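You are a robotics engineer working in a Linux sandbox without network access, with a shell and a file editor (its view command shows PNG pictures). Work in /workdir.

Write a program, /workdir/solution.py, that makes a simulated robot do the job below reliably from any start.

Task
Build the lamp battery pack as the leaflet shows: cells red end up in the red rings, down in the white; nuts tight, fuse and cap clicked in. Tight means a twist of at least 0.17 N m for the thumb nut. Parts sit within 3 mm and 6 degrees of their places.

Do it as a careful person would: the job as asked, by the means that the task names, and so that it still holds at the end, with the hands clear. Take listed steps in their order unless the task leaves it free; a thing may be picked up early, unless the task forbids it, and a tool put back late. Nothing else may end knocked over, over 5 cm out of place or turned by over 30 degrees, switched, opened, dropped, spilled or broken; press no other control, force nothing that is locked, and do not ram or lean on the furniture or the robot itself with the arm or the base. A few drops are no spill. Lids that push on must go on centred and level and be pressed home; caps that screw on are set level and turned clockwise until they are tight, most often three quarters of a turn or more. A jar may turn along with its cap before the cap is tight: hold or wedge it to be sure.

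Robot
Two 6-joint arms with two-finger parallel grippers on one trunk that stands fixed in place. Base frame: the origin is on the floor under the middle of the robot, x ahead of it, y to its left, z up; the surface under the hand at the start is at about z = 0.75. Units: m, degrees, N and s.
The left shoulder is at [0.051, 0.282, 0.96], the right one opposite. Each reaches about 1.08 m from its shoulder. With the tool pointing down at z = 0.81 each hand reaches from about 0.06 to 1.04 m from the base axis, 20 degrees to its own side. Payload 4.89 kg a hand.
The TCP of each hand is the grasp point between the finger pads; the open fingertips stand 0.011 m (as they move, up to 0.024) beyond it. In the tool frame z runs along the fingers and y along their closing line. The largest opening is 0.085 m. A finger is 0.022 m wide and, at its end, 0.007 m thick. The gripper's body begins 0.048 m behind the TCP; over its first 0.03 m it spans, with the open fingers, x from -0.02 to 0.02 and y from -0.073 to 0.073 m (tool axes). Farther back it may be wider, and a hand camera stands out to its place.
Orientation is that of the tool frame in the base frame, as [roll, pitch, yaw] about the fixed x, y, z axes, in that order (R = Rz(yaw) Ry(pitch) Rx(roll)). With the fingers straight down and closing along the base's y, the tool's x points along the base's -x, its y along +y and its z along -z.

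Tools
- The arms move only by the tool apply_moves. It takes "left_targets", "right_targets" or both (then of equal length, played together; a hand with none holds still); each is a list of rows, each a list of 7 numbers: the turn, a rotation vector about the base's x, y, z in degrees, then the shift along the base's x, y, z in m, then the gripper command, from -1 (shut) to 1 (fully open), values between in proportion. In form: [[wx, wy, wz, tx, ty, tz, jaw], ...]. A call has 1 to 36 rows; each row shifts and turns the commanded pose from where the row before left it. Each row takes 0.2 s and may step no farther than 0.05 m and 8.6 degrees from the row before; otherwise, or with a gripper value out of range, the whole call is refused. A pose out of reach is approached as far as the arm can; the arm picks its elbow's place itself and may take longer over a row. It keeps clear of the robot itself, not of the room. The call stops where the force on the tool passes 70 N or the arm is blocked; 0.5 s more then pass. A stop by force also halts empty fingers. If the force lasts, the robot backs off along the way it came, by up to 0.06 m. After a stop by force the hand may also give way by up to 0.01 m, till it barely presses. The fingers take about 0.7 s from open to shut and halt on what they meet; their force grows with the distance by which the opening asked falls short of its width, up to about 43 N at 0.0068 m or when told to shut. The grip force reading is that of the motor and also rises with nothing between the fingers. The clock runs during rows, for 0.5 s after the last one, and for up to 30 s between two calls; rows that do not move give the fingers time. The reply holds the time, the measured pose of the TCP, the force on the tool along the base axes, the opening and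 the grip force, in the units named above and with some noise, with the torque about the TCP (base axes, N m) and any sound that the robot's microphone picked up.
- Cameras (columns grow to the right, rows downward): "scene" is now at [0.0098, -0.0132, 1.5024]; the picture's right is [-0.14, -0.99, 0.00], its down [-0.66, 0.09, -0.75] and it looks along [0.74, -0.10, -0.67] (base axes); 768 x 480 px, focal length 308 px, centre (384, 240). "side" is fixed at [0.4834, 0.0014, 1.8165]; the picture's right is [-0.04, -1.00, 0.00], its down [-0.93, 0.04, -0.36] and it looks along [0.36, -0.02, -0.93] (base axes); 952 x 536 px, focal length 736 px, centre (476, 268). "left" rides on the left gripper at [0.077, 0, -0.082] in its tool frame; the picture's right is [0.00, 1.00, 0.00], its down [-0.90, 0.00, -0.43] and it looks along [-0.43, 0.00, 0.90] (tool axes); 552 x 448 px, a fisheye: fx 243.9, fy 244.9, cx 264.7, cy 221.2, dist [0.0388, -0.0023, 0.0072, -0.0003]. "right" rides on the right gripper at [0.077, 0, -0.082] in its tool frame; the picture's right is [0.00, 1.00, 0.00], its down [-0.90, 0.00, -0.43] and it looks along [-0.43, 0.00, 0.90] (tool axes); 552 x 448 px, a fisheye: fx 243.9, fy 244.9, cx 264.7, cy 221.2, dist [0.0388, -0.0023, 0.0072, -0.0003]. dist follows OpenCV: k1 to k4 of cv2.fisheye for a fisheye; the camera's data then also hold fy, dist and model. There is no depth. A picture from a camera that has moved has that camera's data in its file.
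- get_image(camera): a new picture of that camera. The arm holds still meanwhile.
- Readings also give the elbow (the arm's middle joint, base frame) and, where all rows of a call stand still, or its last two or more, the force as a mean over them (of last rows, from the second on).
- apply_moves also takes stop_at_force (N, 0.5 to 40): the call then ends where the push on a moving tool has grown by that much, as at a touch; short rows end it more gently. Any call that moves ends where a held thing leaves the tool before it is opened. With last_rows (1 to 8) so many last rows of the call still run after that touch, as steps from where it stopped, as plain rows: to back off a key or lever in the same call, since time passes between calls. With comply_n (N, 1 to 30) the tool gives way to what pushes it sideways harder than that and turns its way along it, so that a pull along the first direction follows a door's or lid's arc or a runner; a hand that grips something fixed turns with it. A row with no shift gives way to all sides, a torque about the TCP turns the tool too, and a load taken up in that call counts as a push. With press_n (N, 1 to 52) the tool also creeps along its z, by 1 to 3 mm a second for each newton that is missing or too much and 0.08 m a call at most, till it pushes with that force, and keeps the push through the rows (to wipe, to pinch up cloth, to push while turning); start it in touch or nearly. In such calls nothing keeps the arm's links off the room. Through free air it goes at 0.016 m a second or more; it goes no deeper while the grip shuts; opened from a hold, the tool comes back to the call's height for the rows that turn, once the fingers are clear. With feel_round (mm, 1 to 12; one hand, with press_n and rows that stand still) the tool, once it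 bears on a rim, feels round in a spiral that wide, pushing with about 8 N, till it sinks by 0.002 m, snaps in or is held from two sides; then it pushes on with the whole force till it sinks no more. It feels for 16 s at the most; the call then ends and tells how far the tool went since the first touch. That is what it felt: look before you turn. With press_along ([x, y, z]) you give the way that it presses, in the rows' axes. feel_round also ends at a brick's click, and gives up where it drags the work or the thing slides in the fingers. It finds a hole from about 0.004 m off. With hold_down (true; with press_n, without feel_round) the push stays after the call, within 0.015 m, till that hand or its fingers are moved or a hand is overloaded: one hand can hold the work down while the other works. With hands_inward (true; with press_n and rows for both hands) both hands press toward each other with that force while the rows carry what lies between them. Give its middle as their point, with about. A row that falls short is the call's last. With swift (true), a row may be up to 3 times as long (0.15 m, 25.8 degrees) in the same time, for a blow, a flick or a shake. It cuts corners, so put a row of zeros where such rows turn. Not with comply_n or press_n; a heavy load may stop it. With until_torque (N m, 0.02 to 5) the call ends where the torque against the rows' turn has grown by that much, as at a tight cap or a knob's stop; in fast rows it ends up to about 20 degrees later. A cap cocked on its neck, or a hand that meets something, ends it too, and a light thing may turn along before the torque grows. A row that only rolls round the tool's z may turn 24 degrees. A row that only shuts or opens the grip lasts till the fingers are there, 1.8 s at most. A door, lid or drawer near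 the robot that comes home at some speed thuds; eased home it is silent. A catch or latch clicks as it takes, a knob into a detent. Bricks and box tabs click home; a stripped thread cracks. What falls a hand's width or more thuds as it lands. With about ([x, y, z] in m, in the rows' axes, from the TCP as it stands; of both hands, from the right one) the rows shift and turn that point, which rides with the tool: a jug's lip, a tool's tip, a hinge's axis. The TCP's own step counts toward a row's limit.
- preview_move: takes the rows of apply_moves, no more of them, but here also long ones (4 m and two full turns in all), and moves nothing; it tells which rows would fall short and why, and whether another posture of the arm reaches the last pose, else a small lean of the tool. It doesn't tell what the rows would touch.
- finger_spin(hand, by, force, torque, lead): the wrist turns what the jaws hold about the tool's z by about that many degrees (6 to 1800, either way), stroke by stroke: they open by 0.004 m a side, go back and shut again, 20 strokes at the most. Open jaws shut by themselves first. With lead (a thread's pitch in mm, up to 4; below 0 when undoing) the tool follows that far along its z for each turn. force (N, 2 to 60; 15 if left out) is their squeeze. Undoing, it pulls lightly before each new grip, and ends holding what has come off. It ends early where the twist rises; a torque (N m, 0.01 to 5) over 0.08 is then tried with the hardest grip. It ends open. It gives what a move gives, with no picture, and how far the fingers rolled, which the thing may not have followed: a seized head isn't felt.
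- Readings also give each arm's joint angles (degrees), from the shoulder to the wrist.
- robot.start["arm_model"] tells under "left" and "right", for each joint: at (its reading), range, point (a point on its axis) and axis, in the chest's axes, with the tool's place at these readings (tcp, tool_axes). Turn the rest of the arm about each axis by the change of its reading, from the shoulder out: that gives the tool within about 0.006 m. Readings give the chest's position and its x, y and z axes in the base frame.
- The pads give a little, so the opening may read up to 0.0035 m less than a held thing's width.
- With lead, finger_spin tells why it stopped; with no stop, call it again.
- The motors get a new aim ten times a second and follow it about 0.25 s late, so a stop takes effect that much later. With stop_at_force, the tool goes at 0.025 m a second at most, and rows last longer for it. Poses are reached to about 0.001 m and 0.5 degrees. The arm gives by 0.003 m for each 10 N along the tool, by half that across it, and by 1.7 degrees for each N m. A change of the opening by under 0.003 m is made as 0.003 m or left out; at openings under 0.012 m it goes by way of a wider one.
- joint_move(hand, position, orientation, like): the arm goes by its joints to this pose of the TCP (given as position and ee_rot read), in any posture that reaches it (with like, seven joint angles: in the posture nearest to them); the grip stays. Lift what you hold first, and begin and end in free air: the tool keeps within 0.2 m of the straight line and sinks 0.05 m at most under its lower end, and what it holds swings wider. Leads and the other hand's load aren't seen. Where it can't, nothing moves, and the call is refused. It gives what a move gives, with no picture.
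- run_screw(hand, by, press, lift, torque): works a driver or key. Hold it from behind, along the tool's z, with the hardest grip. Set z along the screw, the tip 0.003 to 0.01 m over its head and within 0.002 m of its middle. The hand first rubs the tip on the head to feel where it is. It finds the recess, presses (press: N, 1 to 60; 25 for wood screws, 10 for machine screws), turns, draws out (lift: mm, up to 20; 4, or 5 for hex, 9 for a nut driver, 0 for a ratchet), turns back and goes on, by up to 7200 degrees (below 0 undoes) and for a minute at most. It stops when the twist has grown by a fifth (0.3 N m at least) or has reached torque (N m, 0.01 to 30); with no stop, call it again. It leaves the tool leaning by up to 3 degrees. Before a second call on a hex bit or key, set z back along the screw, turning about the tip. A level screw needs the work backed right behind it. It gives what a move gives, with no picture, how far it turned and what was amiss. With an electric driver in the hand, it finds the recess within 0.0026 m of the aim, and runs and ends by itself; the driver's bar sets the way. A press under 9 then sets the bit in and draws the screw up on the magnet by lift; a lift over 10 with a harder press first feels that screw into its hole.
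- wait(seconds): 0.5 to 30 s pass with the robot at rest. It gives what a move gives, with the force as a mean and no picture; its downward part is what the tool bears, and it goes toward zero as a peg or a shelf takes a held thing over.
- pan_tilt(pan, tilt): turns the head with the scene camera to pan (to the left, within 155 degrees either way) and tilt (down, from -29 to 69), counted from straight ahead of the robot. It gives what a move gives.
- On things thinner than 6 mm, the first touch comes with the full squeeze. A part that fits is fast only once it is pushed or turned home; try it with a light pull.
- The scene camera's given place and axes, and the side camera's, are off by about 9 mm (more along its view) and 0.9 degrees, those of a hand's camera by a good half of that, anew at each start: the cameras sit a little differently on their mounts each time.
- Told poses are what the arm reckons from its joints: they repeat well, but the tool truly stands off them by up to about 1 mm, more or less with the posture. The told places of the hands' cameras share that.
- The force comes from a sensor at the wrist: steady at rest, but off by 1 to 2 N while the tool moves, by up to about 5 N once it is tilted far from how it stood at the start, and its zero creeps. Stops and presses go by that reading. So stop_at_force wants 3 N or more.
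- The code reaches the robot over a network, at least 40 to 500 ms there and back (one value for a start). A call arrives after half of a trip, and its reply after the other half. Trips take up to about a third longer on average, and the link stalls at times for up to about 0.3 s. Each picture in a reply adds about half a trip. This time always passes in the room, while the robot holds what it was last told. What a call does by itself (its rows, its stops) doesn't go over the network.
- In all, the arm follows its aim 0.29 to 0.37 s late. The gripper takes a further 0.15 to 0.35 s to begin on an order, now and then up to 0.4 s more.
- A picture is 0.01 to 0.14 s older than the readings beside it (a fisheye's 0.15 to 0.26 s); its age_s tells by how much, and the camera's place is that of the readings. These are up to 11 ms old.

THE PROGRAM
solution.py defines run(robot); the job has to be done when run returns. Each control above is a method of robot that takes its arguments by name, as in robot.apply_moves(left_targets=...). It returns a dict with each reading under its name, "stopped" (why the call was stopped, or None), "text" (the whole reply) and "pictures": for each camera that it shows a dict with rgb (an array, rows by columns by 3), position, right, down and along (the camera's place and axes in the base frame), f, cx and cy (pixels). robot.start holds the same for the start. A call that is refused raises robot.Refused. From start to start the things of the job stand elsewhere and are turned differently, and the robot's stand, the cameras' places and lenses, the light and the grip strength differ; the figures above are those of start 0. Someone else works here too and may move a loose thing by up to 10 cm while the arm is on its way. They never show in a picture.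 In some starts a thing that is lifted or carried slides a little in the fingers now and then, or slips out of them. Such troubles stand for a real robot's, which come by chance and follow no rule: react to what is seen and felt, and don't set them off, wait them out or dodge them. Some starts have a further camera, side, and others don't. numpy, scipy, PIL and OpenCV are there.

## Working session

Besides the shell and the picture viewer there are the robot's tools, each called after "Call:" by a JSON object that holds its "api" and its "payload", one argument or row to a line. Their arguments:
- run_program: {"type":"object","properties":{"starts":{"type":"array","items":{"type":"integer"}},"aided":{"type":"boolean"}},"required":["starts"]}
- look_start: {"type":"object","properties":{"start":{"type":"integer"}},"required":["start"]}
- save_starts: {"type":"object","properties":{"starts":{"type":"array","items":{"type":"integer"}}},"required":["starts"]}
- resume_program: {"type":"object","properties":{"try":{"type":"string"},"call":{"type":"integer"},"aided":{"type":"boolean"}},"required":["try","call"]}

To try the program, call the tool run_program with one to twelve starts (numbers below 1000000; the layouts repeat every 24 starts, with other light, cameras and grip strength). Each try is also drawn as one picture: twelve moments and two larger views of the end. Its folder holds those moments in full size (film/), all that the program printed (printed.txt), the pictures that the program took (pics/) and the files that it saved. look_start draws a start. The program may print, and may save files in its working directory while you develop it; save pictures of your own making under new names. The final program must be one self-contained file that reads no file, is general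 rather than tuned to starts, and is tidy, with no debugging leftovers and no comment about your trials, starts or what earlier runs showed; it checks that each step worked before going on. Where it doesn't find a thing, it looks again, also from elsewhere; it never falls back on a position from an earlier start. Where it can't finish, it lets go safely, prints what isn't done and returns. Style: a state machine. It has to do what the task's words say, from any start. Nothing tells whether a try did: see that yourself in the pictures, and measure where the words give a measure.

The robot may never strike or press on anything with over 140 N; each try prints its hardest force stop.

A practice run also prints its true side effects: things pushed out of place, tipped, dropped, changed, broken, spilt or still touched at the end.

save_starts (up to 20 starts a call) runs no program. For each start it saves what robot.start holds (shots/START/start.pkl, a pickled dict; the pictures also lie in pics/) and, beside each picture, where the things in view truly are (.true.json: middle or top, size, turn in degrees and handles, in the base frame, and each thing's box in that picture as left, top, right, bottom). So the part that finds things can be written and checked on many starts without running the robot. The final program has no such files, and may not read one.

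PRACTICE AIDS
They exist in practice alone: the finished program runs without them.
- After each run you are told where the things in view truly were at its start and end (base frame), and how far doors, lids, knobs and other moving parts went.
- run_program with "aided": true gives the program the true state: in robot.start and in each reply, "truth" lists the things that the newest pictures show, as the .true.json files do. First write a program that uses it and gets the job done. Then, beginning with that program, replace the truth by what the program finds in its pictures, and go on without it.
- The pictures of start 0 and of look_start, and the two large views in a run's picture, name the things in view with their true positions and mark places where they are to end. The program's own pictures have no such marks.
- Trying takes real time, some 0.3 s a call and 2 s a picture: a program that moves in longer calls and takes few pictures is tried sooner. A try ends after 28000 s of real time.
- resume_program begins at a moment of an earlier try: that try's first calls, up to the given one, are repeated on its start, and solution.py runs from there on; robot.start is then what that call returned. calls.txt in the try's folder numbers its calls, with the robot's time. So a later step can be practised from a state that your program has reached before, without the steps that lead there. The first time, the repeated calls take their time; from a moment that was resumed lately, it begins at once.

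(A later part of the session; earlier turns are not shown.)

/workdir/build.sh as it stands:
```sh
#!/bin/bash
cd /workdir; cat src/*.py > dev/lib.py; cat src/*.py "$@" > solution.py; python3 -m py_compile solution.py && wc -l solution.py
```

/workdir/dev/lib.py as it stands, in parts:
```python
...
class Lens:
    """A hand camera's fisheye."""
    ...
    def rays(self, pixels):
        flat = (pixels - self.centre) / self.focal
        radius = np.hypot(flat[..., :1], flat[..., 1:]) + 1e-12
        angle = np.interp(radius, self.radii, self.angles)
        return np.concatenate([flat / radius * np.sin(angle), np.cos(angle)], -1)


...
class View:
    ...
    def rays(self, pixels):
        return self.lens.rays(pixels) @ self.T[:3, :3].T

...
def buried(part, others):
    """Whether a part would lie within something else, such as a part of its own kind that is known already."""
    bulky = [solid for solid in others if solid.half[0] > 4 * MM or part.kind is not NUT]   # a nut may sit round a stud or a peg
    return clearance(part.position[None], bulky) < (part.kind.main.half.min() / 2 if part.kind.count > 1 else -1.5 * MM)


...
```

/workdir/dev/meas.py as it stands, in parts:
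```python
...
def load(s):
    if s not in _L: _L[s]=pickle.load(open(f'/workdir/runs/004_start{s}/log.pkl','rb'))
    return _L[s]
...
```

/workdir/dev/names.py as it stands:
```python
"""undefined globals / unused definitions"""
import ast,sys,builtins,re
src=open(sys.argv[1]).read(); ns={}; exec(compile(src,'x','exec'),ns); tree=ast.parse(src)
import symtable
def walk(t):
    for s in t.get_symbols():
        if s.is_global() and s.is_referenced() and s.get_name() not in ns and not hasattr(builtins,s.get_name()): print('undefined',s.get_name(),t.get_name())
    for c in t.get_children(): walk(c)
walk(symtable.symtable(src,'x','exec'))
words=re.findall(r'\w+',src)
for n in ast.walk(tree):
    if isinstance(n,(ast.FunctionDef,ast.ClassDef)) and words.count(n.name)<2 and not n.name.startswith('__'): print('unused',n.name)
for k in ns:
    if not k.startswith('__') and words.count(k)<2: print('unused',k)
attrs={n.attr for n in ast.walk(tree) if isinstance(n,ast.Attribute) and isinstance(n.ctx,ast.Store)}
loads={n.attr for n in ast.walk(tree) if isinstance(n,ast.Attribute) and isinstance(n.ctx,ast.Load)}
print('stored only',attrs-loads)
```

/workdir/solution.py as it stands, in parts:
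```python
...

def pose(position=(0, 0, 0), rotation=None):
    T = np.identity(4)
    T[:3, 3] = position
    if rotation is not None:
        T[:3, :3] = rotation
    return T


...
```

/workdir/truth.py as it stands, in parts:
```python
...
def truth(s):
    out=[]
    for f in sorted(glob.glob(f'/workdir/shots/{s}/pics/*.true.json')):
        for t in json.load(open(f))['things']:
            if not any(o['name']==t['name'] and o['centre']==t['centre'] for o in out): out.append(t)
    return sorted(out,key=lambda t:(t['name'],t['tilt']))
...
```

```bash
cd /workdir; ./build.sh; cp -r src bak/src_030; python3 dev/names.py dev/lib.py | head -20; python3 -m pyflakes solution.py 2>&1 | head; grep -n -i "open(\|pickle\|truth\|debug\|_DROP\|trial\|start [0-9]\|import " solution.py; grep -n "print(" solution.py; awk '{ if (length($0)>m) m=length($0) } END {print "longest line", m}' solution.py; md5sum solution.py
```

```text
2011 solution.py
undefined x top
undefined y top
undefined angle top
undefined yaw top
undefined z top
undefined paint top
undefined R top
undefined tilt top
stored only set()
python3.13: No module named pyflakes
9:import functools
10:import itertools
11:import math
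12:from dataclasses import dataclass
14:import cv2
15:import numpy as np
16:from scipy import ndimage
17:from scipy.optimize import least_squares
18:from scipy.spatial.transform import Rotation
1453:    def into_the_open(self, part):
1785:            if transfer := planner.into_the_open(part):
1507:                print(f"Setback in {state.__name__}: {setback}")
1755:            print(f"No {kind.name} was found.")
1999:                print(f"The {hand.side} hand stays where it is: {setback}")
2001:        print("Not done: " + ", ".join(undone) if undone else "The pack is complete.")
longest line 143
482649954abbd0ba26752c82e6dbcda3  solution.py
```

Call:
{"api": "run_program", "payload": {
  "starts": [92,93,94,95,96,97,98,99,100,101,102,103],
  "aided": false
}}

```text
start 92: the program ran to its end; ended at 1285 s after 451 calls; force stops 0; side effects: none; picture: runs/030_start92/film.png
truly, at the start (base frame, m): battery cell middle [0.929, -0.061, 0.794], turned 44.0 degrees; battery cell middle [0.915, 0.175, 0.798], turned -90.0 degrees; battery cell middle [0.915, 0.225, 0.798], turned -90.0 degrees; battery cell middle [0.915, 0.275, 0.798], turned -90.0 degrees; battery cell middle [0.802, 0.129, 0.794], turned 128.0 degrees; battery cell middle [0.855, 0.175, 0.798], turned -90.0 degrees; battery cell middle [0.81, 0.321, 0.794], turned -167.0 degrees; battery cell middle [0.855, 0.225, 0.798], turned -90.0 degrees; circuit board middle [0.75, 0.141, 0.794], turned -90.0 degrees; contact plate middle [0.75, -0.28, 0.779], turned -90.0 degrees; pack cover middle [0.902, -0.4, 0.81], turned -107.0 degrees; plug fuse middle [0.708, 0.275, 0.765], turned -49.0 degrees; thumb nut middle [0.615, -0.207, 0.756], turned -104.0 degrees;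 thumb nut middle [0.785, -0.4, 0.768], turned -90.0 degrees; socket cap middle [0.75, 0.3, 0.777], turned -90.0 degrees; cell holder middle [0.84, -0.06, 0.814], turned -90.0 degrees
truly, at the end (base frame, m): battery cell middle [0.82, -0.023, 0.8], turned 43.0 degrees; battery cell middle [0.819, -0.096, 0.8], turned 179.0 degrees; battery cell middle [0.862, -0.072, 0.8], turned -135.0 degrees; battery cell middle [0.861, -0.096, 0.8], turned 180.0 degrees; battery cell middle [0.819, -0.071, 0.8], turned 114.0 degrees; battery cell middle [0.819, -0.048, 0.8], turned -165.0 degrees; battery cell middle [0.862, -0.024, 0.8], turned 147.0 degrees; battery cell middle [0.862, -0.048, 0.8], turned -180.0 degrees; circuit board middle [0.841, 0.02, 0.796], turned -90.0 degrees; contact plate middle [0.841, -0.06, 0.84], turned -90.0 degrees; pack cover middle [0.841, -0.059, 0.822], turned -91.0 degrees; plug fuse middle [0.84, -0.139, 0.791], turned -91.0 degrees; thumb nut middle [0.84, -0.119, 0.86], turned -97.0 degrees; thumb nut middle [0.841, 0.001, 0.86], turned -66.0 degrees; socket cap middle [0.841, -0.059, 0.872], turned -119.0 degrees
The pack is complete.

start 93: the program ran to its end; ended at 1708 s after 525 calls; force stops 0; side effects: none; picture: runs/030_start93/film.png
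truly, at the start (base frame, m): battery cell middle [0.961, -0.006, 0.794], turned -86.0 degrees; battery cell middle [0.915, 0.125, 0.798], turned -90.0 degrees; battery cell middle [0.992, 0.159, 0.794], turned 143.0 degrees; battery cell middle [0.915, 0.225, 0.798], turned -90.0 degrees; battery cell middle [0.8, 0.076, 0.794], turned -31.0 degrees; battery cell middle [0.855, 0.125, 0.798], turned -90.0 degrees; battery cell middle [0.856, 0.27, 0.794], turned 0.0 degrees; battery cell middle [0.855, 0.175, 0.798], turned -90.0 degrees; circuit board middle [0.75, 0.091, 0.794], turned -90.0 degrees; contact plate middle [0.75, -0.33, 0.779], turned -90.0 degrees; pack cover middle [0.91, -0.38, 0.81], turned -90.0 degrees; plug fuse middle [0.779, -0.107, 0.77], turned -156.0 degrees; thumb nut middle [0.76, -0.168, 0.768], turned 113.0 degrees; thumb nut middle [0.894, -0.505, 0.768], turned 58.0 degrees; socket cap middle [0.75, 0.25, 0.777], turned -90.0 degrees; cell holder middle [0.84, -0.11, 0.814], turned -90.0 degrees
truly, at the end (base frame, m): battery cell middle [0.819, -0.122, 0.8], turned -87.0 degrees; battery cell middle [0.818, -0.146, 0.8], turned -166.0 degrees; battery cell middle [0.818, -0.073, 0.8], turned 158.0 degrees; battery cell middle [0.86, -0.145, 0.8], turned -76.0 degrees; battery cell middle [0.86, -0.121, 0.8], turned -46.0 degrees; battery cell middle [0.818, -0.098, 0.8], turned -166.0 degrees; battery cell middle [0.86, -0.074, 0.8], turned 0.0 degrees; battery cell middle [0.86, -0.097, 0.8], turned -30.0 degrees; circuit board middle [0.84, -0.03, 0.796], turned -91.0 degrees; contact plate middle [0.84, -0.109, 0.84], turned 90.0 degrees; pack cover middle [0.84, -0.11, 0.822], turned -90.0 degrees; plug fuse middle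 [0.839, -0.19, 0.792], turned -89.0 degrees; thumb nut middle [0.84, -0.05, 0.86], turned 104.0 degrees; thumb nut middle [0.839, -0.17, 0.86], turned -142.0 degrees; socket cap middle [0.84, -0.11, 0.872], turned -120.0 degrees
Setback in carry: the thumb nut has left the right hand
The pack is complete.

start 94: the program ran to its end; ended at 1330 s after 454 calls; force stops 0; side effects: none; picture: runs/030_start94/film.png
truly, at the start (base frame, m): battery cell middle [0.95, 0.05, 0.794], turned -24.0 degrees; battery cell middle [0.915, 0.175, 0.798], turned -90.0 degrees; battery cell middle [0.965, 0.219, 0.794], turned -2.0 degrees; battery cell middle [0.915, 0.275, 0.798], turned -90.0 degrees; battery cell middle [0.87, 0.097, 0.794], turned 104.0 degrees; battery cell middle [0.855, 0.175, 0.798], turned -90.0 degrees; battery cell middle [0.893, 0.312, 0.794], turned 105.0 degrees; battery cell middle [0.855, 0.225, 0.798], turned -90.0 degrees; circuit board middle [0.75, 0.141, 0.794], turned -90.0 degrees; contact plate middle [0.75, -0.28, 0.779], turned -90.0 degrees; pack cover middle [0.894, -0.429, 0.81], turned 78.0 degrees; plug fuse middle [0.662, 0.333, 0.753], turned 47.0 degrees; thumb nut middle [0.757, -0.183, 0.768], turned 77.0 degrees; thumb nut middle [0.931, -0.286, 0.768], turned 43.0 degrees; socket cap middle [0.75, 0.3, 0.777], turned -90.0 degrees; cell holder middle [0.84, -0.06, 0.814], turned -90.0 degrees
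truly, at the end (base frame, m): battery cell middle [0.818, -0.071, 0.8], turned -39.0 degrees; battery cell middle [0.819, -0.096, 0.8], turned -180.0 degrees; battery cell middle [0.861, -0.072, 0.8], turned -47.0 degrees; battery cell middle [0.861, -0.096, 0.8], turned -90.0 degrees; battery cell middle [0.819, -0.023, 0.8], turned 150.0 degrees; battery cell middle [0.819, -0.048, 0.8], turned -166.0 degrees; battery cell middle [0.861, -0.024, 0.8], turned 60.0 degrees; battery cell middle [0.861, -0.048, 0.8], turned -180.0 degrees; circuit board middle [0.84, 0.02, 0.796], turned -90.0 degrees; contact plate middle [0.84, -0.06, 0.84], turned -90.0 degrees; pack cover middle [0.839, -0.059, 0.822], turned 90.0 degrees; plug fuse middle [0.84, -0.14, 0.792], turned -90.0 degrees; thumb nut middle [0.84, -0.12, 0.86], turned 70.0 degrees; thumb nut middle [0.84, 0.0, 0.86], turned 51.0 degrees; socket cap middle [0.839, -0.059, 0.872], turned -120.0 degrees
The pack is complete.

start 95: the program ran to its end; ended at 1598 s after 530 calls; force stops 0; side effects: none; picture: runs/030_start95/film.png
truly, at the start (base frame, m): battery cell middle [0.994, -0.006, 0.794], turned 59.0 degrees; battery cell middle [0.915, 0.075, 0.798], turned -90.0 degrees; battery cell middle [0.986, 0.115, 0.794], turned 61.0 degrees; battery cell middle [0.915, 0.175, 0.798], turned -90.0 degrees; battery cell middle [0.849, -0.019, 0.794], turned -29.0 degrees; battery cell middle [0.855, 0.075, 0.798], turned -90.0 degrees; battery cell middle [0.874, 0.298, 0.759], turned -178.0 degrees; battery cell middle [0.855, 0.125, 0.798], turned -90.0 degrees; circuit board middle [0.75, 0.041, 0.794], turned -90.0 degrees; contact plate middle [0.75, -0.38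, 0.779], turned -90.0 degrees; pack cover middle [0.938, -0.527, 0.81], turned 27.0 degrees; plug fuse middle [0.657, 0.228, 0.753], turned 114.0 degrees; thumb nut middle [0.607, -0.265, 0.756], turned -174.0 degrees; thumb nut middle [0.794, -0.56, 0.768], turned 60.0 degrees; socket cap middle [0.75, 0.2, 0.777], turned -90.0 degrees
truly, at the end (base frame, m): battery cell middle [0.82, -0.172, 0.8], turned 58.0 degrees; battery cell middle [0.862, -0.148, 0.8], turned -31.0 degrees; battery cell middle [0.82, -0.125, 0.8], turned 76.0 degrees; battery cell middle [0.82, -0.196, 0.8], turned -165.0 degrees; battery cell middle [0.862, -0.173, 0.8], turned -30.0 degrees; battery cell middle [0.82, -0.148, 0.8], turned -31.0 degrees; battery cell middle [0.862, -0.124, 0.8], turned 11.0 degrees; battery cell middle [0.862, -0.197, 0.8], turned 149.0 degrees; circuit board middle [0.841, -0.08, 0.796], turned -90.0 degrees; contact plate middle [0.84, -0.16, 0.84], turned 90.0 degrees; pack cover middle [0.841, -0.16, 0.822], turned 90.0 degrees; plug fuse middle [0.841, -0.24, 0.792], turned -90.0 degrees; thumb nut middle [0.841, -0.1, 0.86], turned -167.0 degrees; thumb nut middle [0.84, -0.22, 0.86], turned 66.0 degrees; socket cap middle [0.841, -0.16, 0.872], turned -120.0 degrees
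truly, parts that move: garage door second panel turns from -150 (shut) to 150 (open) degrees: -0 at the start, -0 to -0 on the way, -0 at the end
Setback in carry: the circuit board has left the right hand
The pack is complete.

start 96: the program ran to its end; ended at 1371 s after 442 calls; force stops 0; side effects: none; picture: runs/030_start96/film.png
truly, at the start (base frame, m): battery cell middle [0.901, -0.186, 0.794], turned 45.0 degrees; battery cell middle [0.915, 0.175, 0.798], turned -90.0 degrees; battery cell middle [0.984, 0.229, 0.794], turned 121.0 degrees; battery cell middle [0.915, 0.275, 0.798], turned -90.0 degrees; battery cell middle [0.871, 0.08, 0.794], turned -113.0 degrees; battery cell middle [0.855, 0.175, 0.798], turned -90.0 degrees; battery cell middle [0.871, 0.345, 0.794], turned 72.0 degrees; battery cell middle [0.855, 0.225, 0.798], turned -90.0 degrees; circuit board middle [0.75, 0.141, 0.794], turned -90.0 degrees; contact plate middle [0.75, -0.28, 0.779], turned -90.0 degrees; pack cover middle [0.907, -0.382, 0.81], turned -127.0 degrees; plug fuse middle [0.741, 0.189, 0.765], turned -23.0 degrees; thumb nut middle [0.758, -0.097, 0.768], turned 17.0 degrees; thumb nut middle [0.783, -0.479, 0.763], turned 180.0 degrees; socket cap middle [0.75, 0.3, 0.777], turned -90.0 degrees; cell holder middle [0.84, -0.06, 0.814], turned -90.0 degrees
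truly, at the end (base frame, m): battery cell middle [0.861, -0.071, 0.8], turned 60.0 degrees; battery cell middle [0.818, -0.095, 0.8], turned 180.0 degrees; battery cell middle [0.818, -0.071, 0.8], turned 92.0 degrees; battery cell middle [0.861, -0.096, 0.8], turned -90.0 degrees; battery cell middle [0.819, -0.023, 0.8], turned -70.0 degrees; battery cell middle [0.819, -0.047, 0.8], turned -166.0 degrees; battery cell middle [0.861, -0.023, 0.8], turned 27.0 degrees; battery cell middle [0.861, -0.047, 0.8], turned -180.0 degrees; circuit board middle [0.841, 0.021, 0.796], turned -90.0 degrees; contact plate middle [0.84, -0.059, 0.84], turned -91.0 degrees; pack cover middle [0.84, -0.059, 0.822], turned -90.0 degrees; plug fuse middle [0.84, -0.139, 0.792], turned -90.0 degrees; thumb nut middle [0.839, -0.119, 0.86], turned 6.0 degrees; thumb nut middle [0.84, 0.001, 0.86], turned -89.0 degrees; socket cap middle [0.84, -0.059, 0.872], turned -120.0 degrees
The pack is complete.

start 97: the program ran to its end; ended at 1576 s after 477 calls; force stops 0; side effects: none; picture: runs/030_start97/film.png
truly, at the start (base frame, m): battery cell middle [0.965, -0.128, 0.794], turned -31.0 degrees; battery cell middle [0.915, 0.225, 0.798], turned -90.0 degrees; battery cell middle [0.971, 0.272, 0.794], turned -53.0 degrees; battery cell middle [0.915, 0.325, 0.798], turned -90.0 degrees; battery cell middle [0.855, 0.175, 0.798], turned -90.0 degrees; battery cell middle [0.855, 0.225, 0.798], turned -90.0 degrees; battery cell middle [0.811, 0.383, 0.794], turned -48.0 degrees; battery cell middle [0.855, 0.275, 0.798], turned -90.0 degrees; circuit board middle [0.75, 0.191, 0.794], turned -90.0 degrees; contact plate middle [0.75, -0.23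, 0.779], turned -90.0 degrees; pack cover middle [0.937, -0.262, 0.81], turned 74.0 degrees; plug fuse middle [0.723, 0.015, 0.765], turned 27.0 degrees; thumb nut middle [0.607, -0.306, 0.756], turned 14.0 degrees; thumb nut middle [0.835, -0.41, 0.768], turned 157.0 degrees; socket cap middle [0.75, 0.35, 0.777], turned -90.0 degrees; cell holder middle [0.84, -0.01, 0.814], turned -90.0 degrees
truly, at the end (base frame, m): battery cell middle [0.818, 0.026, 0.8], turned -77.0 degrees; battery cell middle [0.818, -0.046, 0.8], turned 180.0 degrees; battery cell middle [0.86, -0.021, 0.8], turned -114.0 degrees; battery cell middle [0.86, -0.046, 0.8], turned -180.0 degrees; battery cell middle [0.818, -0.022, 0.8], turned -90.0 degrees; battery cell middle [0.818, 0.002, 0.8], turned 180.0 degrees; battery cell middle [0.86, 0.026, 0.8], turned -78.0 degrees; battery cell middle [0.86, 0.002, 0.8], turned 180.0 degrees; circuit board middle [0.839, 0.071, 0.796], turned -91.0 degrees; contact plate middle [0.839, -0.01, 0.84], turned -90.0 degrees; pack cover middle [0.839, -0.01, 0.822], turned 90.0 degrees; plug fuse middle [0.839, -0.09, 0.792], turned -89.0 degrees; thumb nut middle [0.839, -0.07, 0.86], turned 22.0 degrees; thumb nut middle [0.839, 0.05, 0.86], turned -179.0 degrees; socket cap middle [0.839, -0.01, 0.872], turned -105.0 degrees
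The pack is complete.

start 98: the program ran to its end; ended at 1276 s after 437 calls; force stops 0; side effects: none; picture: runs/030_start98/film.png
truly, at the start (base frame, m): battery cell middle [0.955, 0.063, 0.794], turned 77.0 degrees; battery cell middle [0.915, 0.275, 0.798], turned -90.0 degrees; battery cell middle [1.002, 0.303, 0.794], turned -126.0 degrees; battery cell middle [0.915, 0.375, 0.798], turned -90.0 degrees; battery cell middle [0.892, 0.199, 0.794], turned -114.0 degrees; battery cell middle [0.855, 0.275, 0.798], turned -90.0 degrees; battery cell middle [0.806, 0.446, 0.794], turned 90.0 degrees; battery cell middle [0.855, 0.325, 0.798], turned -90.0 degrees; circuit board middle [0.75, 0.241, 0.794], turned -90.0 degrees; contact plate middle [0.75, -0.18, 0.779], turned -90.0 degrees; pack cover middle [0.971, -0.273, 0.81], turned 163.0 degrees; plug fuse middle [0.697, 0.045, 0.765], turned -23.0 degrees; thumb nut middle [0.752, -0.347, 0.768], turned 94.0 degrees; thumb nut middle [0.825, -0.211, 0.768], turned -24.0 degrees; socket cap middle [0.75, 0.4, 0.777], turned -90.0 degrees; cell holder middle [0.84, 0.04, 0.814], turned -90.0 degrees
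truly, at the end (base frame, m): battery cell middle [0.819, 0.029, 0.8], turned 77.0 degrees; battery cell middle [0.861, 0.052, 0.8], turned 180.0 degrees; battery cell middle [0.819, 0.076, 0.8], turned -127.0 degrees; battery cell middle [0.861, 0.004, 0.8], turned 180.0 degrees; battery cell middle [0.861, 0.076, 0.8], turned -144.0 degrees; battery cell middle [0.819, 0.052, 0.8], turned -180.0 degrees; battery cell middle [0.861, 0.028, 0.8], turned 91.0 degrees; battery cell middle [0.819, 0.004, 0.8], turned 180.0 degrees; circuit board middle [0.841, 0.12, 0.796], turned -90.0 degrees; contact plate middle [0.84, 0.04, 0.84], turned -90.0 degrees; pack cover middle [0.841, 0.04, 0.822], turned -90.0 degrees; plug fuse middle [0.84, -0.04, 0.791], turned -90.0 degrees; thumb nut middle [0.84, 0.1, 0.86], turned 111.0 degrees; thumb nut middle [0.84, -0.02, 0.86], turned -21.0 degrees; socket cap middle [0.841, 0.04, 0.872], turned -120.0 degrees
The pack is complete.

start 99: the program ran to its end; ended at 1536 s after 525 calls; force stops 0; side effects: none; picture: runs/030_start99/film.png
truly, at the start (base frame, m): battery cell middle [0.935, 0.005, 0.794], turned -124.0 degrees; battery cell middle [0.915, 0.125, 0.798], turned -90.0 degrees; battery cell middle [0.915, 0.175, 0.798], turned -90.0 degrees; battery cell middle [0.915, 0.225, 0.798], turned -90.0 degrees; battery cell middle [0.792, 0.034, 0.794], turned 140.0 degrees; battery cell middle [0.855, 0.125, 0.798], turned -90.0 degrees; battery cell middle [0.857, 0.277, 0.794], turned -96.0 degrees; battery cell middle [0.855, 0.175, 0.798], turned -90.0 degrees; circuit board middle [0.75, 0.091, 0.794], turned -90.0 degrees; contact plate middle [0.75, -0.33, 0.779],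 turned -90.0 degrees; pack cover middle [0.946, -0.369, 0.81], turned -117.0 degrees; plug fuse middle [0.677, -0.008, 0.765], turned 53.0 degrees; thumb nut middle [0.577, -0.378, 0.756], turned -27.0 degrees; thumb nut middle [0.821, -0.334, 0.768], turned 164.0 degrees; socket cap middle [0.75, 0.25, 0.777], turned -90.0 degrees; cell holder middle [0.84, -0.11, 0.814], turned -90.0 degrees
truly, at the end (base frame, m): battery cell middle [0.819, -0.12, 0.8], turned -124.0 degrees; battery cell middle [0.819, -0.144, 0.8], turned -166.0 degrees; battery cell middle [0.819, -0.073, 0.8], turned -75.0 degrees; battery cell middle [0.861, -0.144, 0.8], turned -70.0 degrees; battery cell middle [0.86, -0.12, 0.8], turned 126.0 degrees; battery cell middle [0.818, -0.097, 0.8], turned -168.0 degrees; battery cell middle [0.861, -0.073, 0.8], turned 8.0 degrees; battery cell middle [0.861, -0.096, 0.8], turned -30.0 degrees; circuit board middle [0.84, -0.029, 0.796], turned -89.0 degrees; contact plate middle [0.84, -0.108, 0.84], turned 90.0 degrees; pack cover middle [0.839, -0.108, 0.822], turned -90.0 degrees; plug fuse middle [0.84, -0.189, 0.792], turned -90.0 degrees; thumb nut middle [0.839, -0.169, 0.86], turned -7.0 degrees; thumb nut middle [0.84, -0.049, 0.86], turned 156.0 degrees; socket cap middle [0.839, -0.108, 0.872], turned -120.0 degrees
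Setback in carry: the cell has left the left hand
Setback in carry: the thumb nut has left the right hand
The pack is complete.

start 100: the program ran to its end; ended at 1467 s after 492 calls; force stops 0; side effects: none; picture: runs/030_start100/film.png
truly, at the start (base frame, m): battery cell middle [0.925, 0.023, 0.794], turned 39.0 degrees; battery cell middle [0.915, 0.125, 0.798], turned -90.0 degrees; battery cell middle [0.992, 0.17, 0.794], turned -146.0 degrees; battery cell middle [0.915, 0.225, 0.798], turned -90.0 degrees; battery cell middle [0.862, 0.043, 0.794], turned 101.0 degrees; battery cell middle [0.855, 0.125, 0.798], turned -90.0 degrees; battery cell middle [0.808, 0.239, 0.794], turned 35.0 degrees; battery cell middle [0.855, 0.175, 0.798], turned -90.0 degrees; circuit board middle [0.75, 0.091, 0.794], turned -90.0 degrees; contact plate middle [0.75, -0.33, 0.779], turned -90.0 degrees; pack cover middle [0.977, -0.406, 0.81], turned -176.0 degrees; plug fuse middle [0.63, 0.141, 0.753], turned 154.0 degrees; thumb nut middle [0.626, -0.232, 0.756], turned -111.0 degrees; thumb nut middle [0.836, -0.402, 0.768], turned 171.0 degrees; socket cap middle [0.75, 0.25, 0.777], turned -90.0 degrees; cell holder middle [0.84, -0.11, 0.814], turned -90.0 degrees
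truly, at the end (base frame, m): battery cell middle [0.818, -0.122, 0.8], turned 38.0 degrees; battery cell middle [0.819, -0.147, 0.8], turned -165.0 degrees; battery cell middle [0.86, -0.122, 0.8], turned 169.0 degrees; battery cell middle [0.861, -0.147, 0.8], turned -75.0 degrees; battery cell middle [0.819, -0.074, 0.8], turned 130.0 degrees; battery cell middle [0.818, -0.098, 0.8], turned -165.0 degrees; battery cell middle [0.86, -0.074, 0.8], turned 80.0 degrees; battery cell middle [0.861, -0.098, 0.8], turned -30.0 degrees; circuit board middle [0.839, -0.03, 0.796], turned -90.0 degrees; contact plate middle [0.839, -0.11, 0.84], turned 90.0 degrees; pack cover middle [0.839, -0.111, 0.822], turned -90.0 degrees; plug fuse middle [0.839, -0.19, 0.792], turned -90.0 degrees; thumb nut middle [0.839, -0.05, 0.86], turned -109.0 degrees; thumb nut middle [0.839, -0.17, 0.86], turned 170.0 degrees; socket cap middle [0.839, -0.111, 0.872], turned -120.0 degrees
Setback in grasp: the fuse is not between the fingers
The pack is complete.

start 101: the program ran to its end; ended at 1594 s after 570 calls; force stops 0; side effects: none; picture: runs/030_start101/film.png
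truly, at the start (base frame, m): battery cell middle [0.999, 0.091, 0.794], turned -10.0 degrees; battery cell middle [0.915, 0.125, 0.798], turned -90.0 degrees; battery cell middle [0.915, 0.175, 0.798], turned -90.0 degrees; battery cell middle [0.915, 0.225, 0.798], turned -90.0 degrees; battery cell middle [0.892, -0.237, 0.794], turned -130.0 degrees; battery cell middle [0.855, 0.125, 0.798], turned -90.0 degrees; battery cell middle [0.85, 0.257, 0.794], turned 84.0 degrees; battery cell middle [0.855, 0.175, 0.798], turned -90.0 degrees; circuit board middle [0.75, 0.091, 0.794], turned -90.0 degrees; contact plate middle [0.75, -0.33, 0.779], turned -90.0 degrees; pack cover middle [0.937, -0.414, 0.81], turned -26.0 degrees; plug fuse middle [0.693, 0.327, 0.753], turned -90.0 degrees; thumb nut middle [0.728, -0.207, 0.768], turned -179.0 degrees; thumb nut middle [0.803, -0.45, 0.768], turned -94.0 degrees; socket cap middle [0.75, 0.25, 0.777], turned -90.0 degrees; cell holder middle [0.84, -0.11, 0.814], turned -90.0 degrees
truly, at the end (base frame, m): battery cell middle [0.861, -0.074, 0.8], turned 75.0 degrees; battery cell middle [0.819, -0.145, 0.8], turned -166.0 degrees; battery cell middle [0.819, -0.074, 0.8], turned -91.0 degrees; battery cell middle [0.861, -0.145, 0.8], turned -74.0 degrees; battery cell middle [0.86, -0.122, 0.8], turned -115.0 degrees; battery cell middle [0.819, -0.098, 0.8], turned -166.0 degrees; battery cell middle [0.819, -0.122, 0.8], turned 53.0 degrees; battery cell middle [0.861, -0.097, 0.8], turned -30.0 degrees; circuit board middle [0.84, -0.03, 0.796], turned -90.0 degrees; contact plate middle [0.84, -0.11, 0.84], turned 90.0 degrees; pack cover middle [0.84, -0.11, 0.822], turned -90.0 degrees; plug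 fuse middle [0.84, -0.19, 0.792], turned 90.0 degrees; thumb nut middle [0.84, -0.05, 0.86], turned -179.0 degrees; thumb nut middle [0.839, -0.17, 0.86], turned -78.0 degrees; socket cap middle [0.84, -0.11, 0.872], turned -120.0 degrees
Setback in carry: the cell has left the left hand
Setback in carry: the circuit board has left the left hand
The pack is complete.

start 102: the program ran to its end; ended at 1475 s after 517 calls; force stops 0; side effects: none; picture: runs/030_start102/film.png
truly, at the start (base frame, m): battery cell middle [0.879, -0.207, 0.794], turned 108.0 degrees; battery cell middle [0.915, 0.175, 0.798], turned -90.0 degrees; battery cell middle [0.958, 0.194, 0.794], turned -17.0 degrees; battery cell middle [0.915, 0.275, 0.798], turned -90.0 degrees; battery cell middle [0.81, 0.102, 0.794], turned 84.0 degrees; battery cell middle [0.855, 0.175, 0.798], turned -90.0 degrees; battery cell middle [0.819, 0.284, 0.794], turned -33.0 degrees; battery cell middle [0.855, 0.225, 0.798], turned -90.0 degrees; circuit board middle [0.75, 0.141, 0.794], turned -90.0 degrees; contact plate middle [0.75, -0.28, 0.779], turned -90.0 degrees; pack cover middle [0.91, -0.33, 0.81], turned -90.0 degrees; plug fuse middle [0.679, 0.046, 0.765], turned 172.0 degrees; thumb nut middle [0.546, -0.137, 0.756], turned 127.0 degrees; thumb nut middle [0.827, -0.386, 0.768], turned 29.0 degrees; socket cap middle [0.75, 0.3, 0.777], turned -90.0 degrees
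truly, at the end (base frame, m): battery cell middle [0.861, -0.073, 0.8], turned -177.0 degrees; battery cell middle [0.819, -0.097, 0.8], turned 180.0 degrees; battery cell middle [0.82, -0.073, 0.8], turned -32.0 degrees; battery cell middle [0.861, -0.097, 0.8], turned -91.0 degrees; battery cell middle [0.819, -0.025, 0.8], turned 128.0 degrees; battery cell middle [0.82, -0.049, 0.8], turned -166.0 degrees; battery cell middle [0.861, -0.025, 0.8], turned -79.0 degrees; battery cell middle [0.861, -0.049, 0.8], turned 180.0 degrees; circuit board middle [0.841, 0.02, 0.796], turned -90.0 degrees; contact plate middle [0.84, -0.061, 0.84], turned -90.0 degrees; pack cover middle [0.841, -0.061, 0.822], turned -90.0 degrees; plug fuse middle [0.84, -0.141, 0.792], turned -90.0 degrees; thumb nut middle [0.84, -0.121, 0.86], turned 112.0 degrees; thumb nut middle [0.84, -0.001, 0.86], turned 29.0 degrees; socket cap middle [0.841, -0.061, 0.872], turned -120.0 degrees
The pack is complete.

start 103: the program ran to its end; ended at 1387 s after 468 calls; force stops 0; side effects: none; picture: runs/030_start103/film.png
truly, at the start (base frame, m): battery cell middle [0.953, 0.118, 0.794], turned -79.0 degrees; battery cell middle [0.915, 0.225, 0.798], turned -90.0 degrees; battery cell middle [0.972, 0.304, 0.794], turned 129.0 degrees; battery cell middle [0.915, 0.325, 0.798], turned -90.0 degrees; battery cell middle [0.81, 0.164, 0.794], turned 167.0 degrees; battery cell middle [0.855, 0.225, 0.798], turned -90.0 degrees; battery cell middle [0.895, 0.365, 0.794], turned -128.0 degrees; battery cell middle [0.855, 0.275, 0.798], turned -90.0 degrees; circuit board middle [0.75, 0.191, 0.794], turned -90.0 degrees; contact plate middle [0.75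, -0.23, 0.779], turned -90.0 degrees; pack cover middle [0.972, -0.333, 0.81], turned -140.0 degrees; plug fuse middle [0.773, 0.263, 0.765], turned 16.0 degrees; thumb nut middle [0.614, -0.261, 0.756], turned -37.0 degrees; thumb nut middle [0.785, -0.389, 0.768], turned 119.0 degrees; socket cap middle [0.75, 0.35, 0.777], turned -90.0 degrees
truly, at the end (base frame, m): battery cell middle [0.818, -0.022, 0.8], turned -79.0 degrees; battery cell middle [0.818, -0.047, 0.8], turned -180.0 degrees; battery cell middle [0.86, -0.022, 0.8], turned 68.0 degrees; battery cell middle [0.86, -0.047, 0.8], turned -180.0 degrees; battery cell middle [0.819, 0.026, 0.8], turned -149.0 degrees; battery cell middle [0.819, 0.001, 0.8], turned 179.0 degrees; battery cell middle [0.86, 0.026, 0.8], turned -158.0 degrees; battery cell middle [0.86, 0.001, 0.8], turned -180.0 degrees; circuit board middle [0.839, 0.069, 0.796], turned -90.0 degrees; contact plate middle [0.84, -0.011, 0.84], turned -90.0 degrees; pack cover middle [0.839, -0.011, 0.822], turned -90.0 degrees; plug fuse middle [0.839, -0.091, 0.792], turned -90.0 degrees; thumb nut middle [0.84, 0.049, 0.86], turned -18.0 degrees; thumb nut middle [0.839, -0.071, 0.86], turned 136.0 degrees; socket cap middle [0.839, -0.011, 0.872], turned -105.0 degrees
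The pack is complete.
```

```bash
cd /workdir/dev; export OMP_NUM_THREADS=1 OPENBLAS_NUM_THREADS=1; cat > t_end.py <<'EOF'
"""t_end.py run...: from a run's own pictures, the last top view of the open pack and the last view of the closed one"""
import sys,glob,json,cv2,numpy as np
tiles=[]
for run in sys.argv[1:]:
    F=sorted(f for f in glob.glob(f'/workdir/runs/{run}/pics/*.json') if not f.endswith('.true.json') and ('left' in f or 'right' in f))
    F.sort(key=lambda f:int(f.split('/')[-1].split('_')[0]))
    D=[json.load(open(f)) for f in F]
    top=[f for f,d in zip(F,D) if abs(d['position'][0]-0.763)<0.008 and abs(d['position'][2]-1.03)<0.008 and abs(d['right'][1])>0.995]
    a=cv2.imread(top[-1][:-5]+'.png')[120:280,145:385]; b=cv2.imread(F[-1][:-5]+'.png')[60:380,105:425]
    t=np.hstack([cv2.resize(a,(330,220),interpolation=cv2.INTER_CUBIC),cv2.resize(b,(220,220),interpolation=cv2.INTER_AREA)])
    cv2.putText(t,run[4:],(4,18),0,0.6,(0,255,255),2); tiles.append(t); print(run,len(top),top[-1].split('/')[-1],F[-1].split('/')[-1],end='; ')
cv2.imwrite('/tmp/end.png',np.vstack([np.hstack(tiles[i:i+3]) for i in range(0,len(tiles),3)]))
EOF
python3 t_end.py $(for s in $(seq 92 103); do echo 030_start$s; done); echo; cd ..; for s in $(seq 92 103); do echo -n "$s:$(grep -c finger_spin runs/030_start$s/calls.txt) "; cmp solution.py runs/030_start$s/solution.py; done; echo; cat runs/030_*/printed.txt | sort | uniq -c
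```

```text
030_start92 2 341_right.json 498_left.json; 030_start93 2 382_right.json 580_left.json; 030_start94 2 339_right.json 503_left.json; 030_start95 3 578_right.json 584_right.json; 030_start96 2 332_right.json 493_left.json; 
92:7 93:7 94:7 95:7 96:7 97:7 98:7 99:7 100:7 101:7 102:7 103:7 
      2 Setback in carry: the cell has left the left hand
      1 Setback in carry: the circuit board has left the left hand
      1 Setback in carry: the circuit board has left the right hand
      2 Setback in carry: the thumb nut has left the right hand
      1 Setback in grasp: the fuse is not between the fingers
     12 The pack is complete.Traceback (most recent call last):
  File "/workdir/dev/t_end.py", line 9, in <module>
    a=cv2.imread(top[-1][:-5]+'.png')[120:280,145:385]; b=cv2.imread(F[-1][:-5]+'.png')[60:380,105:425]
                 ~~~^^^^
IndexError: list index out of range
```

View /tmp/end.png

```text
The path /tmp/end.png does not exist. Please provide a valid path.
```

```bash
cd /workdir/dev; export OMP_NUM_THREADS=1 OPENBLAS_NUM_THREADS=1; python3 - <<'EOF'
s=open('t_end.py').read()
s=s.replace("abs(d['position'][0]-0.763)<0.008 and abs(d['position'][2]-1.03)<0.008 and abs(d['right'][1])>0.995]",
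"abs(d['position'][2]-1.03)<0.008 and abs(d['right'][1])>0.995 and abs(d['along'][2]+0.9)<0.02]\n    def teal(f):\n        h=cv2.cvtColor(cv2.imread(f[:-5]+'.png')[120:280,200:330],cv2.COLOR_BGR2HSV); return ((abs(h[...,0].astype(int)-87)<9)&(h[...,1]>130)&(h[...,2]>70)).sum()\n    top=[f for f in top if teal(f)>200]")
s=s.replace("[120:280,145:385]","[100:260,145:385]")
open('t_end.py','w').write(s)
EOF
python3 t_end.py $(for s in $(seq 92 103); do echo 030_start$s; done)
```

```text
030_start92 2 341_right.json 498_left.json; 030_start93 1 382_right.json 580_left.json; 030_start94 1 339_right.json 503_left.json; 030_start95 1 420_right.json 584_right.json; 030_start96 1 332_right.json 493_left.json; 030_start97 1 371_right.json 530_left.json; 030_start98 1 321_right.json 485_left.json; 030_start99 1 399_right.json 578_left.json; 030_start100 1 386_right.json 543_left.json; 030_start101 1 464_right.json 624_left.json; 030_start102 1 408_right.json 568_left.json; 030_start103 1 352_right.json 518_left.json; 
```

View /tmp/end.png

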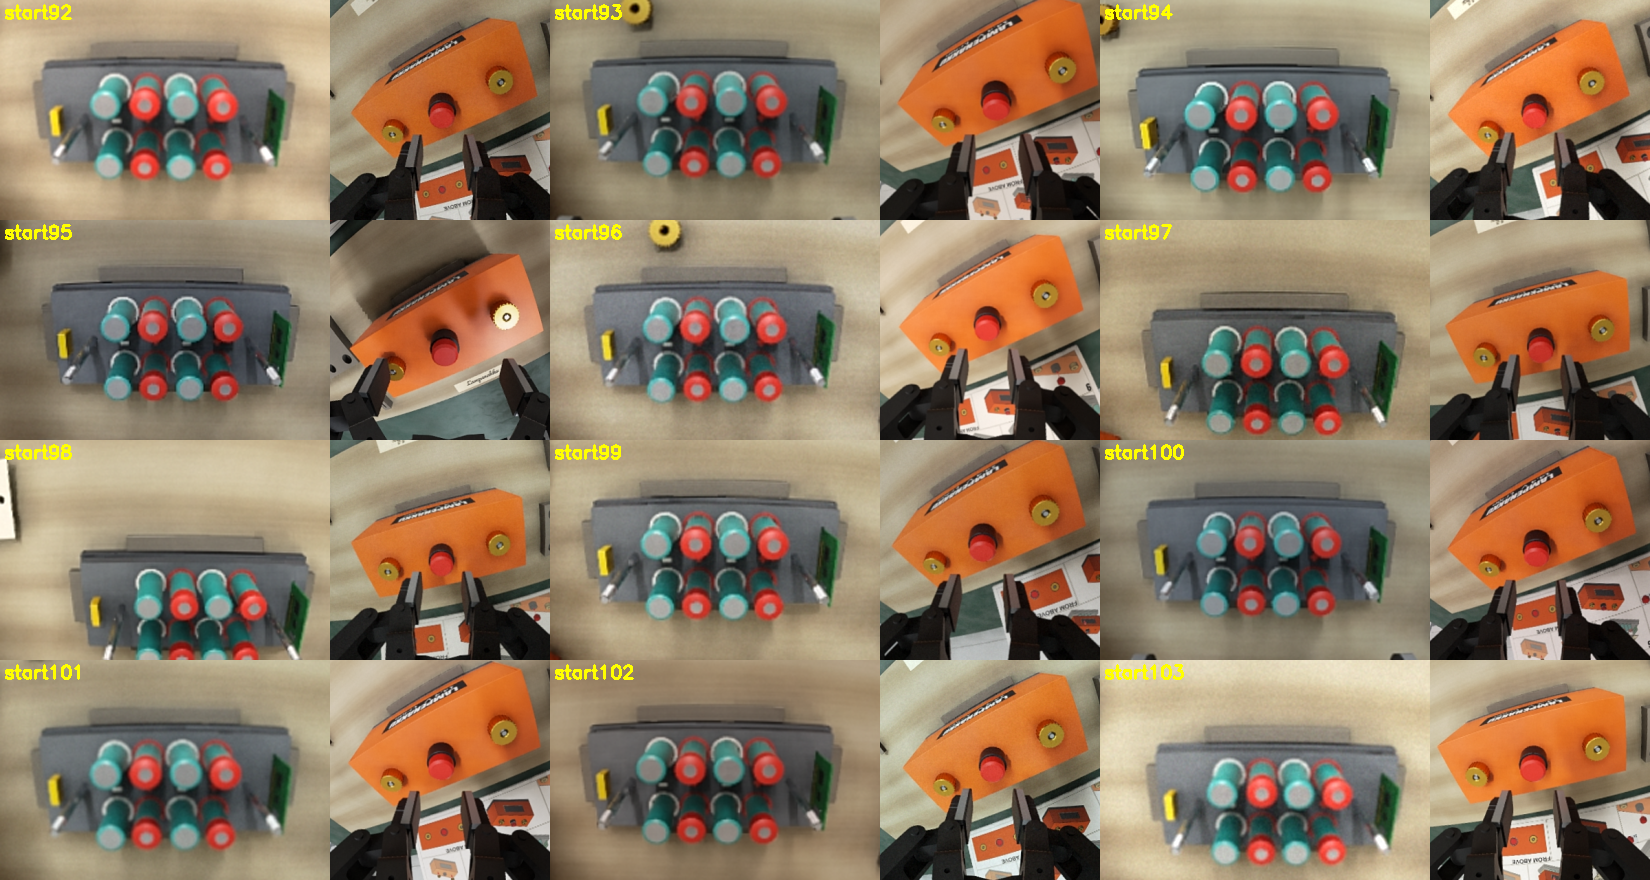

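```bash
cd /workdir; python3 - <<'EOF'
import glob,json,cv2,numpy as np
F=sorted((f for f in glob.glob('runs/030_start100/pics/*.json') if 'true' not in f and ('left' in f or 'right' in f)),key=lambda f:int(f.split('/')[-1].split('_')[0]))
D=[json.load(open(f)) for f in F]
near=[(f,np.round(d['position'],3).tolist()) for f,d in zip(F,D) if 280<int(f.split('/')[-1].split('_')[0])<386 and d['position'][2]<0.93]
for f,p in near: print(f.split('/')[-1],p)
pick=[f for f,p in near if np.hypot(p[0]-0.63,p[1]-0.141)<0.13]
ims=[cv2.imread('runs/030_start98/pics/321_right.png')]+[cv2.imread(f[:-5]+'.png') for f in pick[:5]]
for im,f in zip(ims,['98']+[f.split('/')[-1] for f in pick]): cv2.putText(im,f,(4,18),0,0.6,(0,255,255),2)
ims+=[np.zeros_like(ims[0])]*(-len(ims)%3)
cv2.imwrite('/tmp/end.png',np.vstack([np.hstack(ims[i:i+3]) for i in range(0,len(ims),3)]))
EOF
```

```text
283_left.json [0.638, 0.091, 0.891]
287_left.json [0.638, 0.095, 0.925]
293_left.json [0.728, -0.03, 0.918]
298_left.json [0.727, -0.031, 0.921]
304_right.json [0.737, 0.174, 0.886]
308_right.json [0.731, 0.179, 0.89]
313_right.json [0.653, 0.135, 0.887]
332_right.json [0.672, 0.271, 0.911]
335_right.json [0.575, 0.232, 0.901]
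337_right.json [0.575, 0.232, 0.856]
342_right.json [0.577, 0.231, 0.889]
344_right.json [0.62, -0.074, 0.875]
350_right.json [0.504, 0.064, 0.874]
352_right.json [0.588, 0.05, 0.924]
356_right.json [0.588, 0.051, 0.878]
361_right.json [0.588, 0.05, 0.913]
364_right.json [0.841, -0.317, 0.874]
367_right.json [0.84, -0.316, 0.862]
383_right.json [0.839, -0.316, 0.875]
```

View /tmp/end.png

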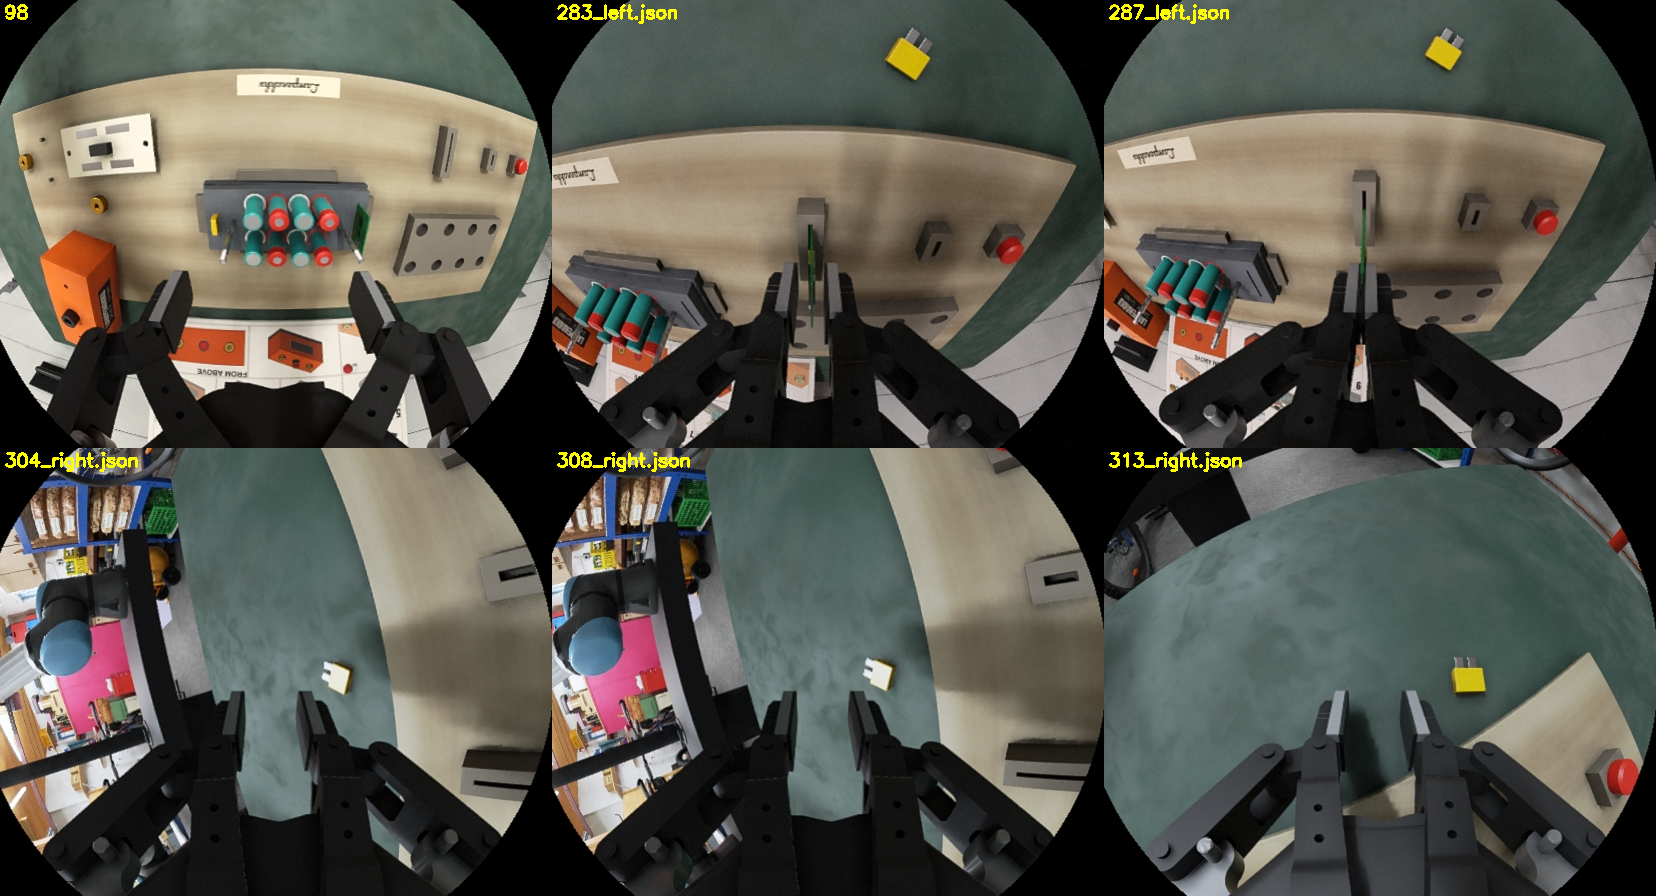

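```bash
cd /workdir/dev; python3 - <<'EOF'
import json,cv2,numpy as np
from lib import Lens
for n,px in (('287_left',(1443-1104,53)),('304_right',(339,679-448)),('308_right',(881-552,676-448)),('313_right',(1468-1104,680-448))):
    f='/workdir/runs/030_start100/pics/'+n; d=json.load(open(f+'.json')); d['rgb']=cv2.imread(f+'.png')
    r=np.stack([d[k] for k in ('right','down','along')],1)@Lens(d).rays(np.array([px],float))[0]; p=np.array(d['position'])
    print(n,np.round(p+r*(0.756-p[2])/r[2],3))
EOF
cd ..; md5sum solution.py
```

```text
287_left [0.64  0.138 0.756]
304_right [0.639 0.145 0.756]
308_right [0.639 0.145 0.756]
313_right [0.641 0.201 0.756]
482649954abbd0ba26752c82e6dbcda3  solution.py
```

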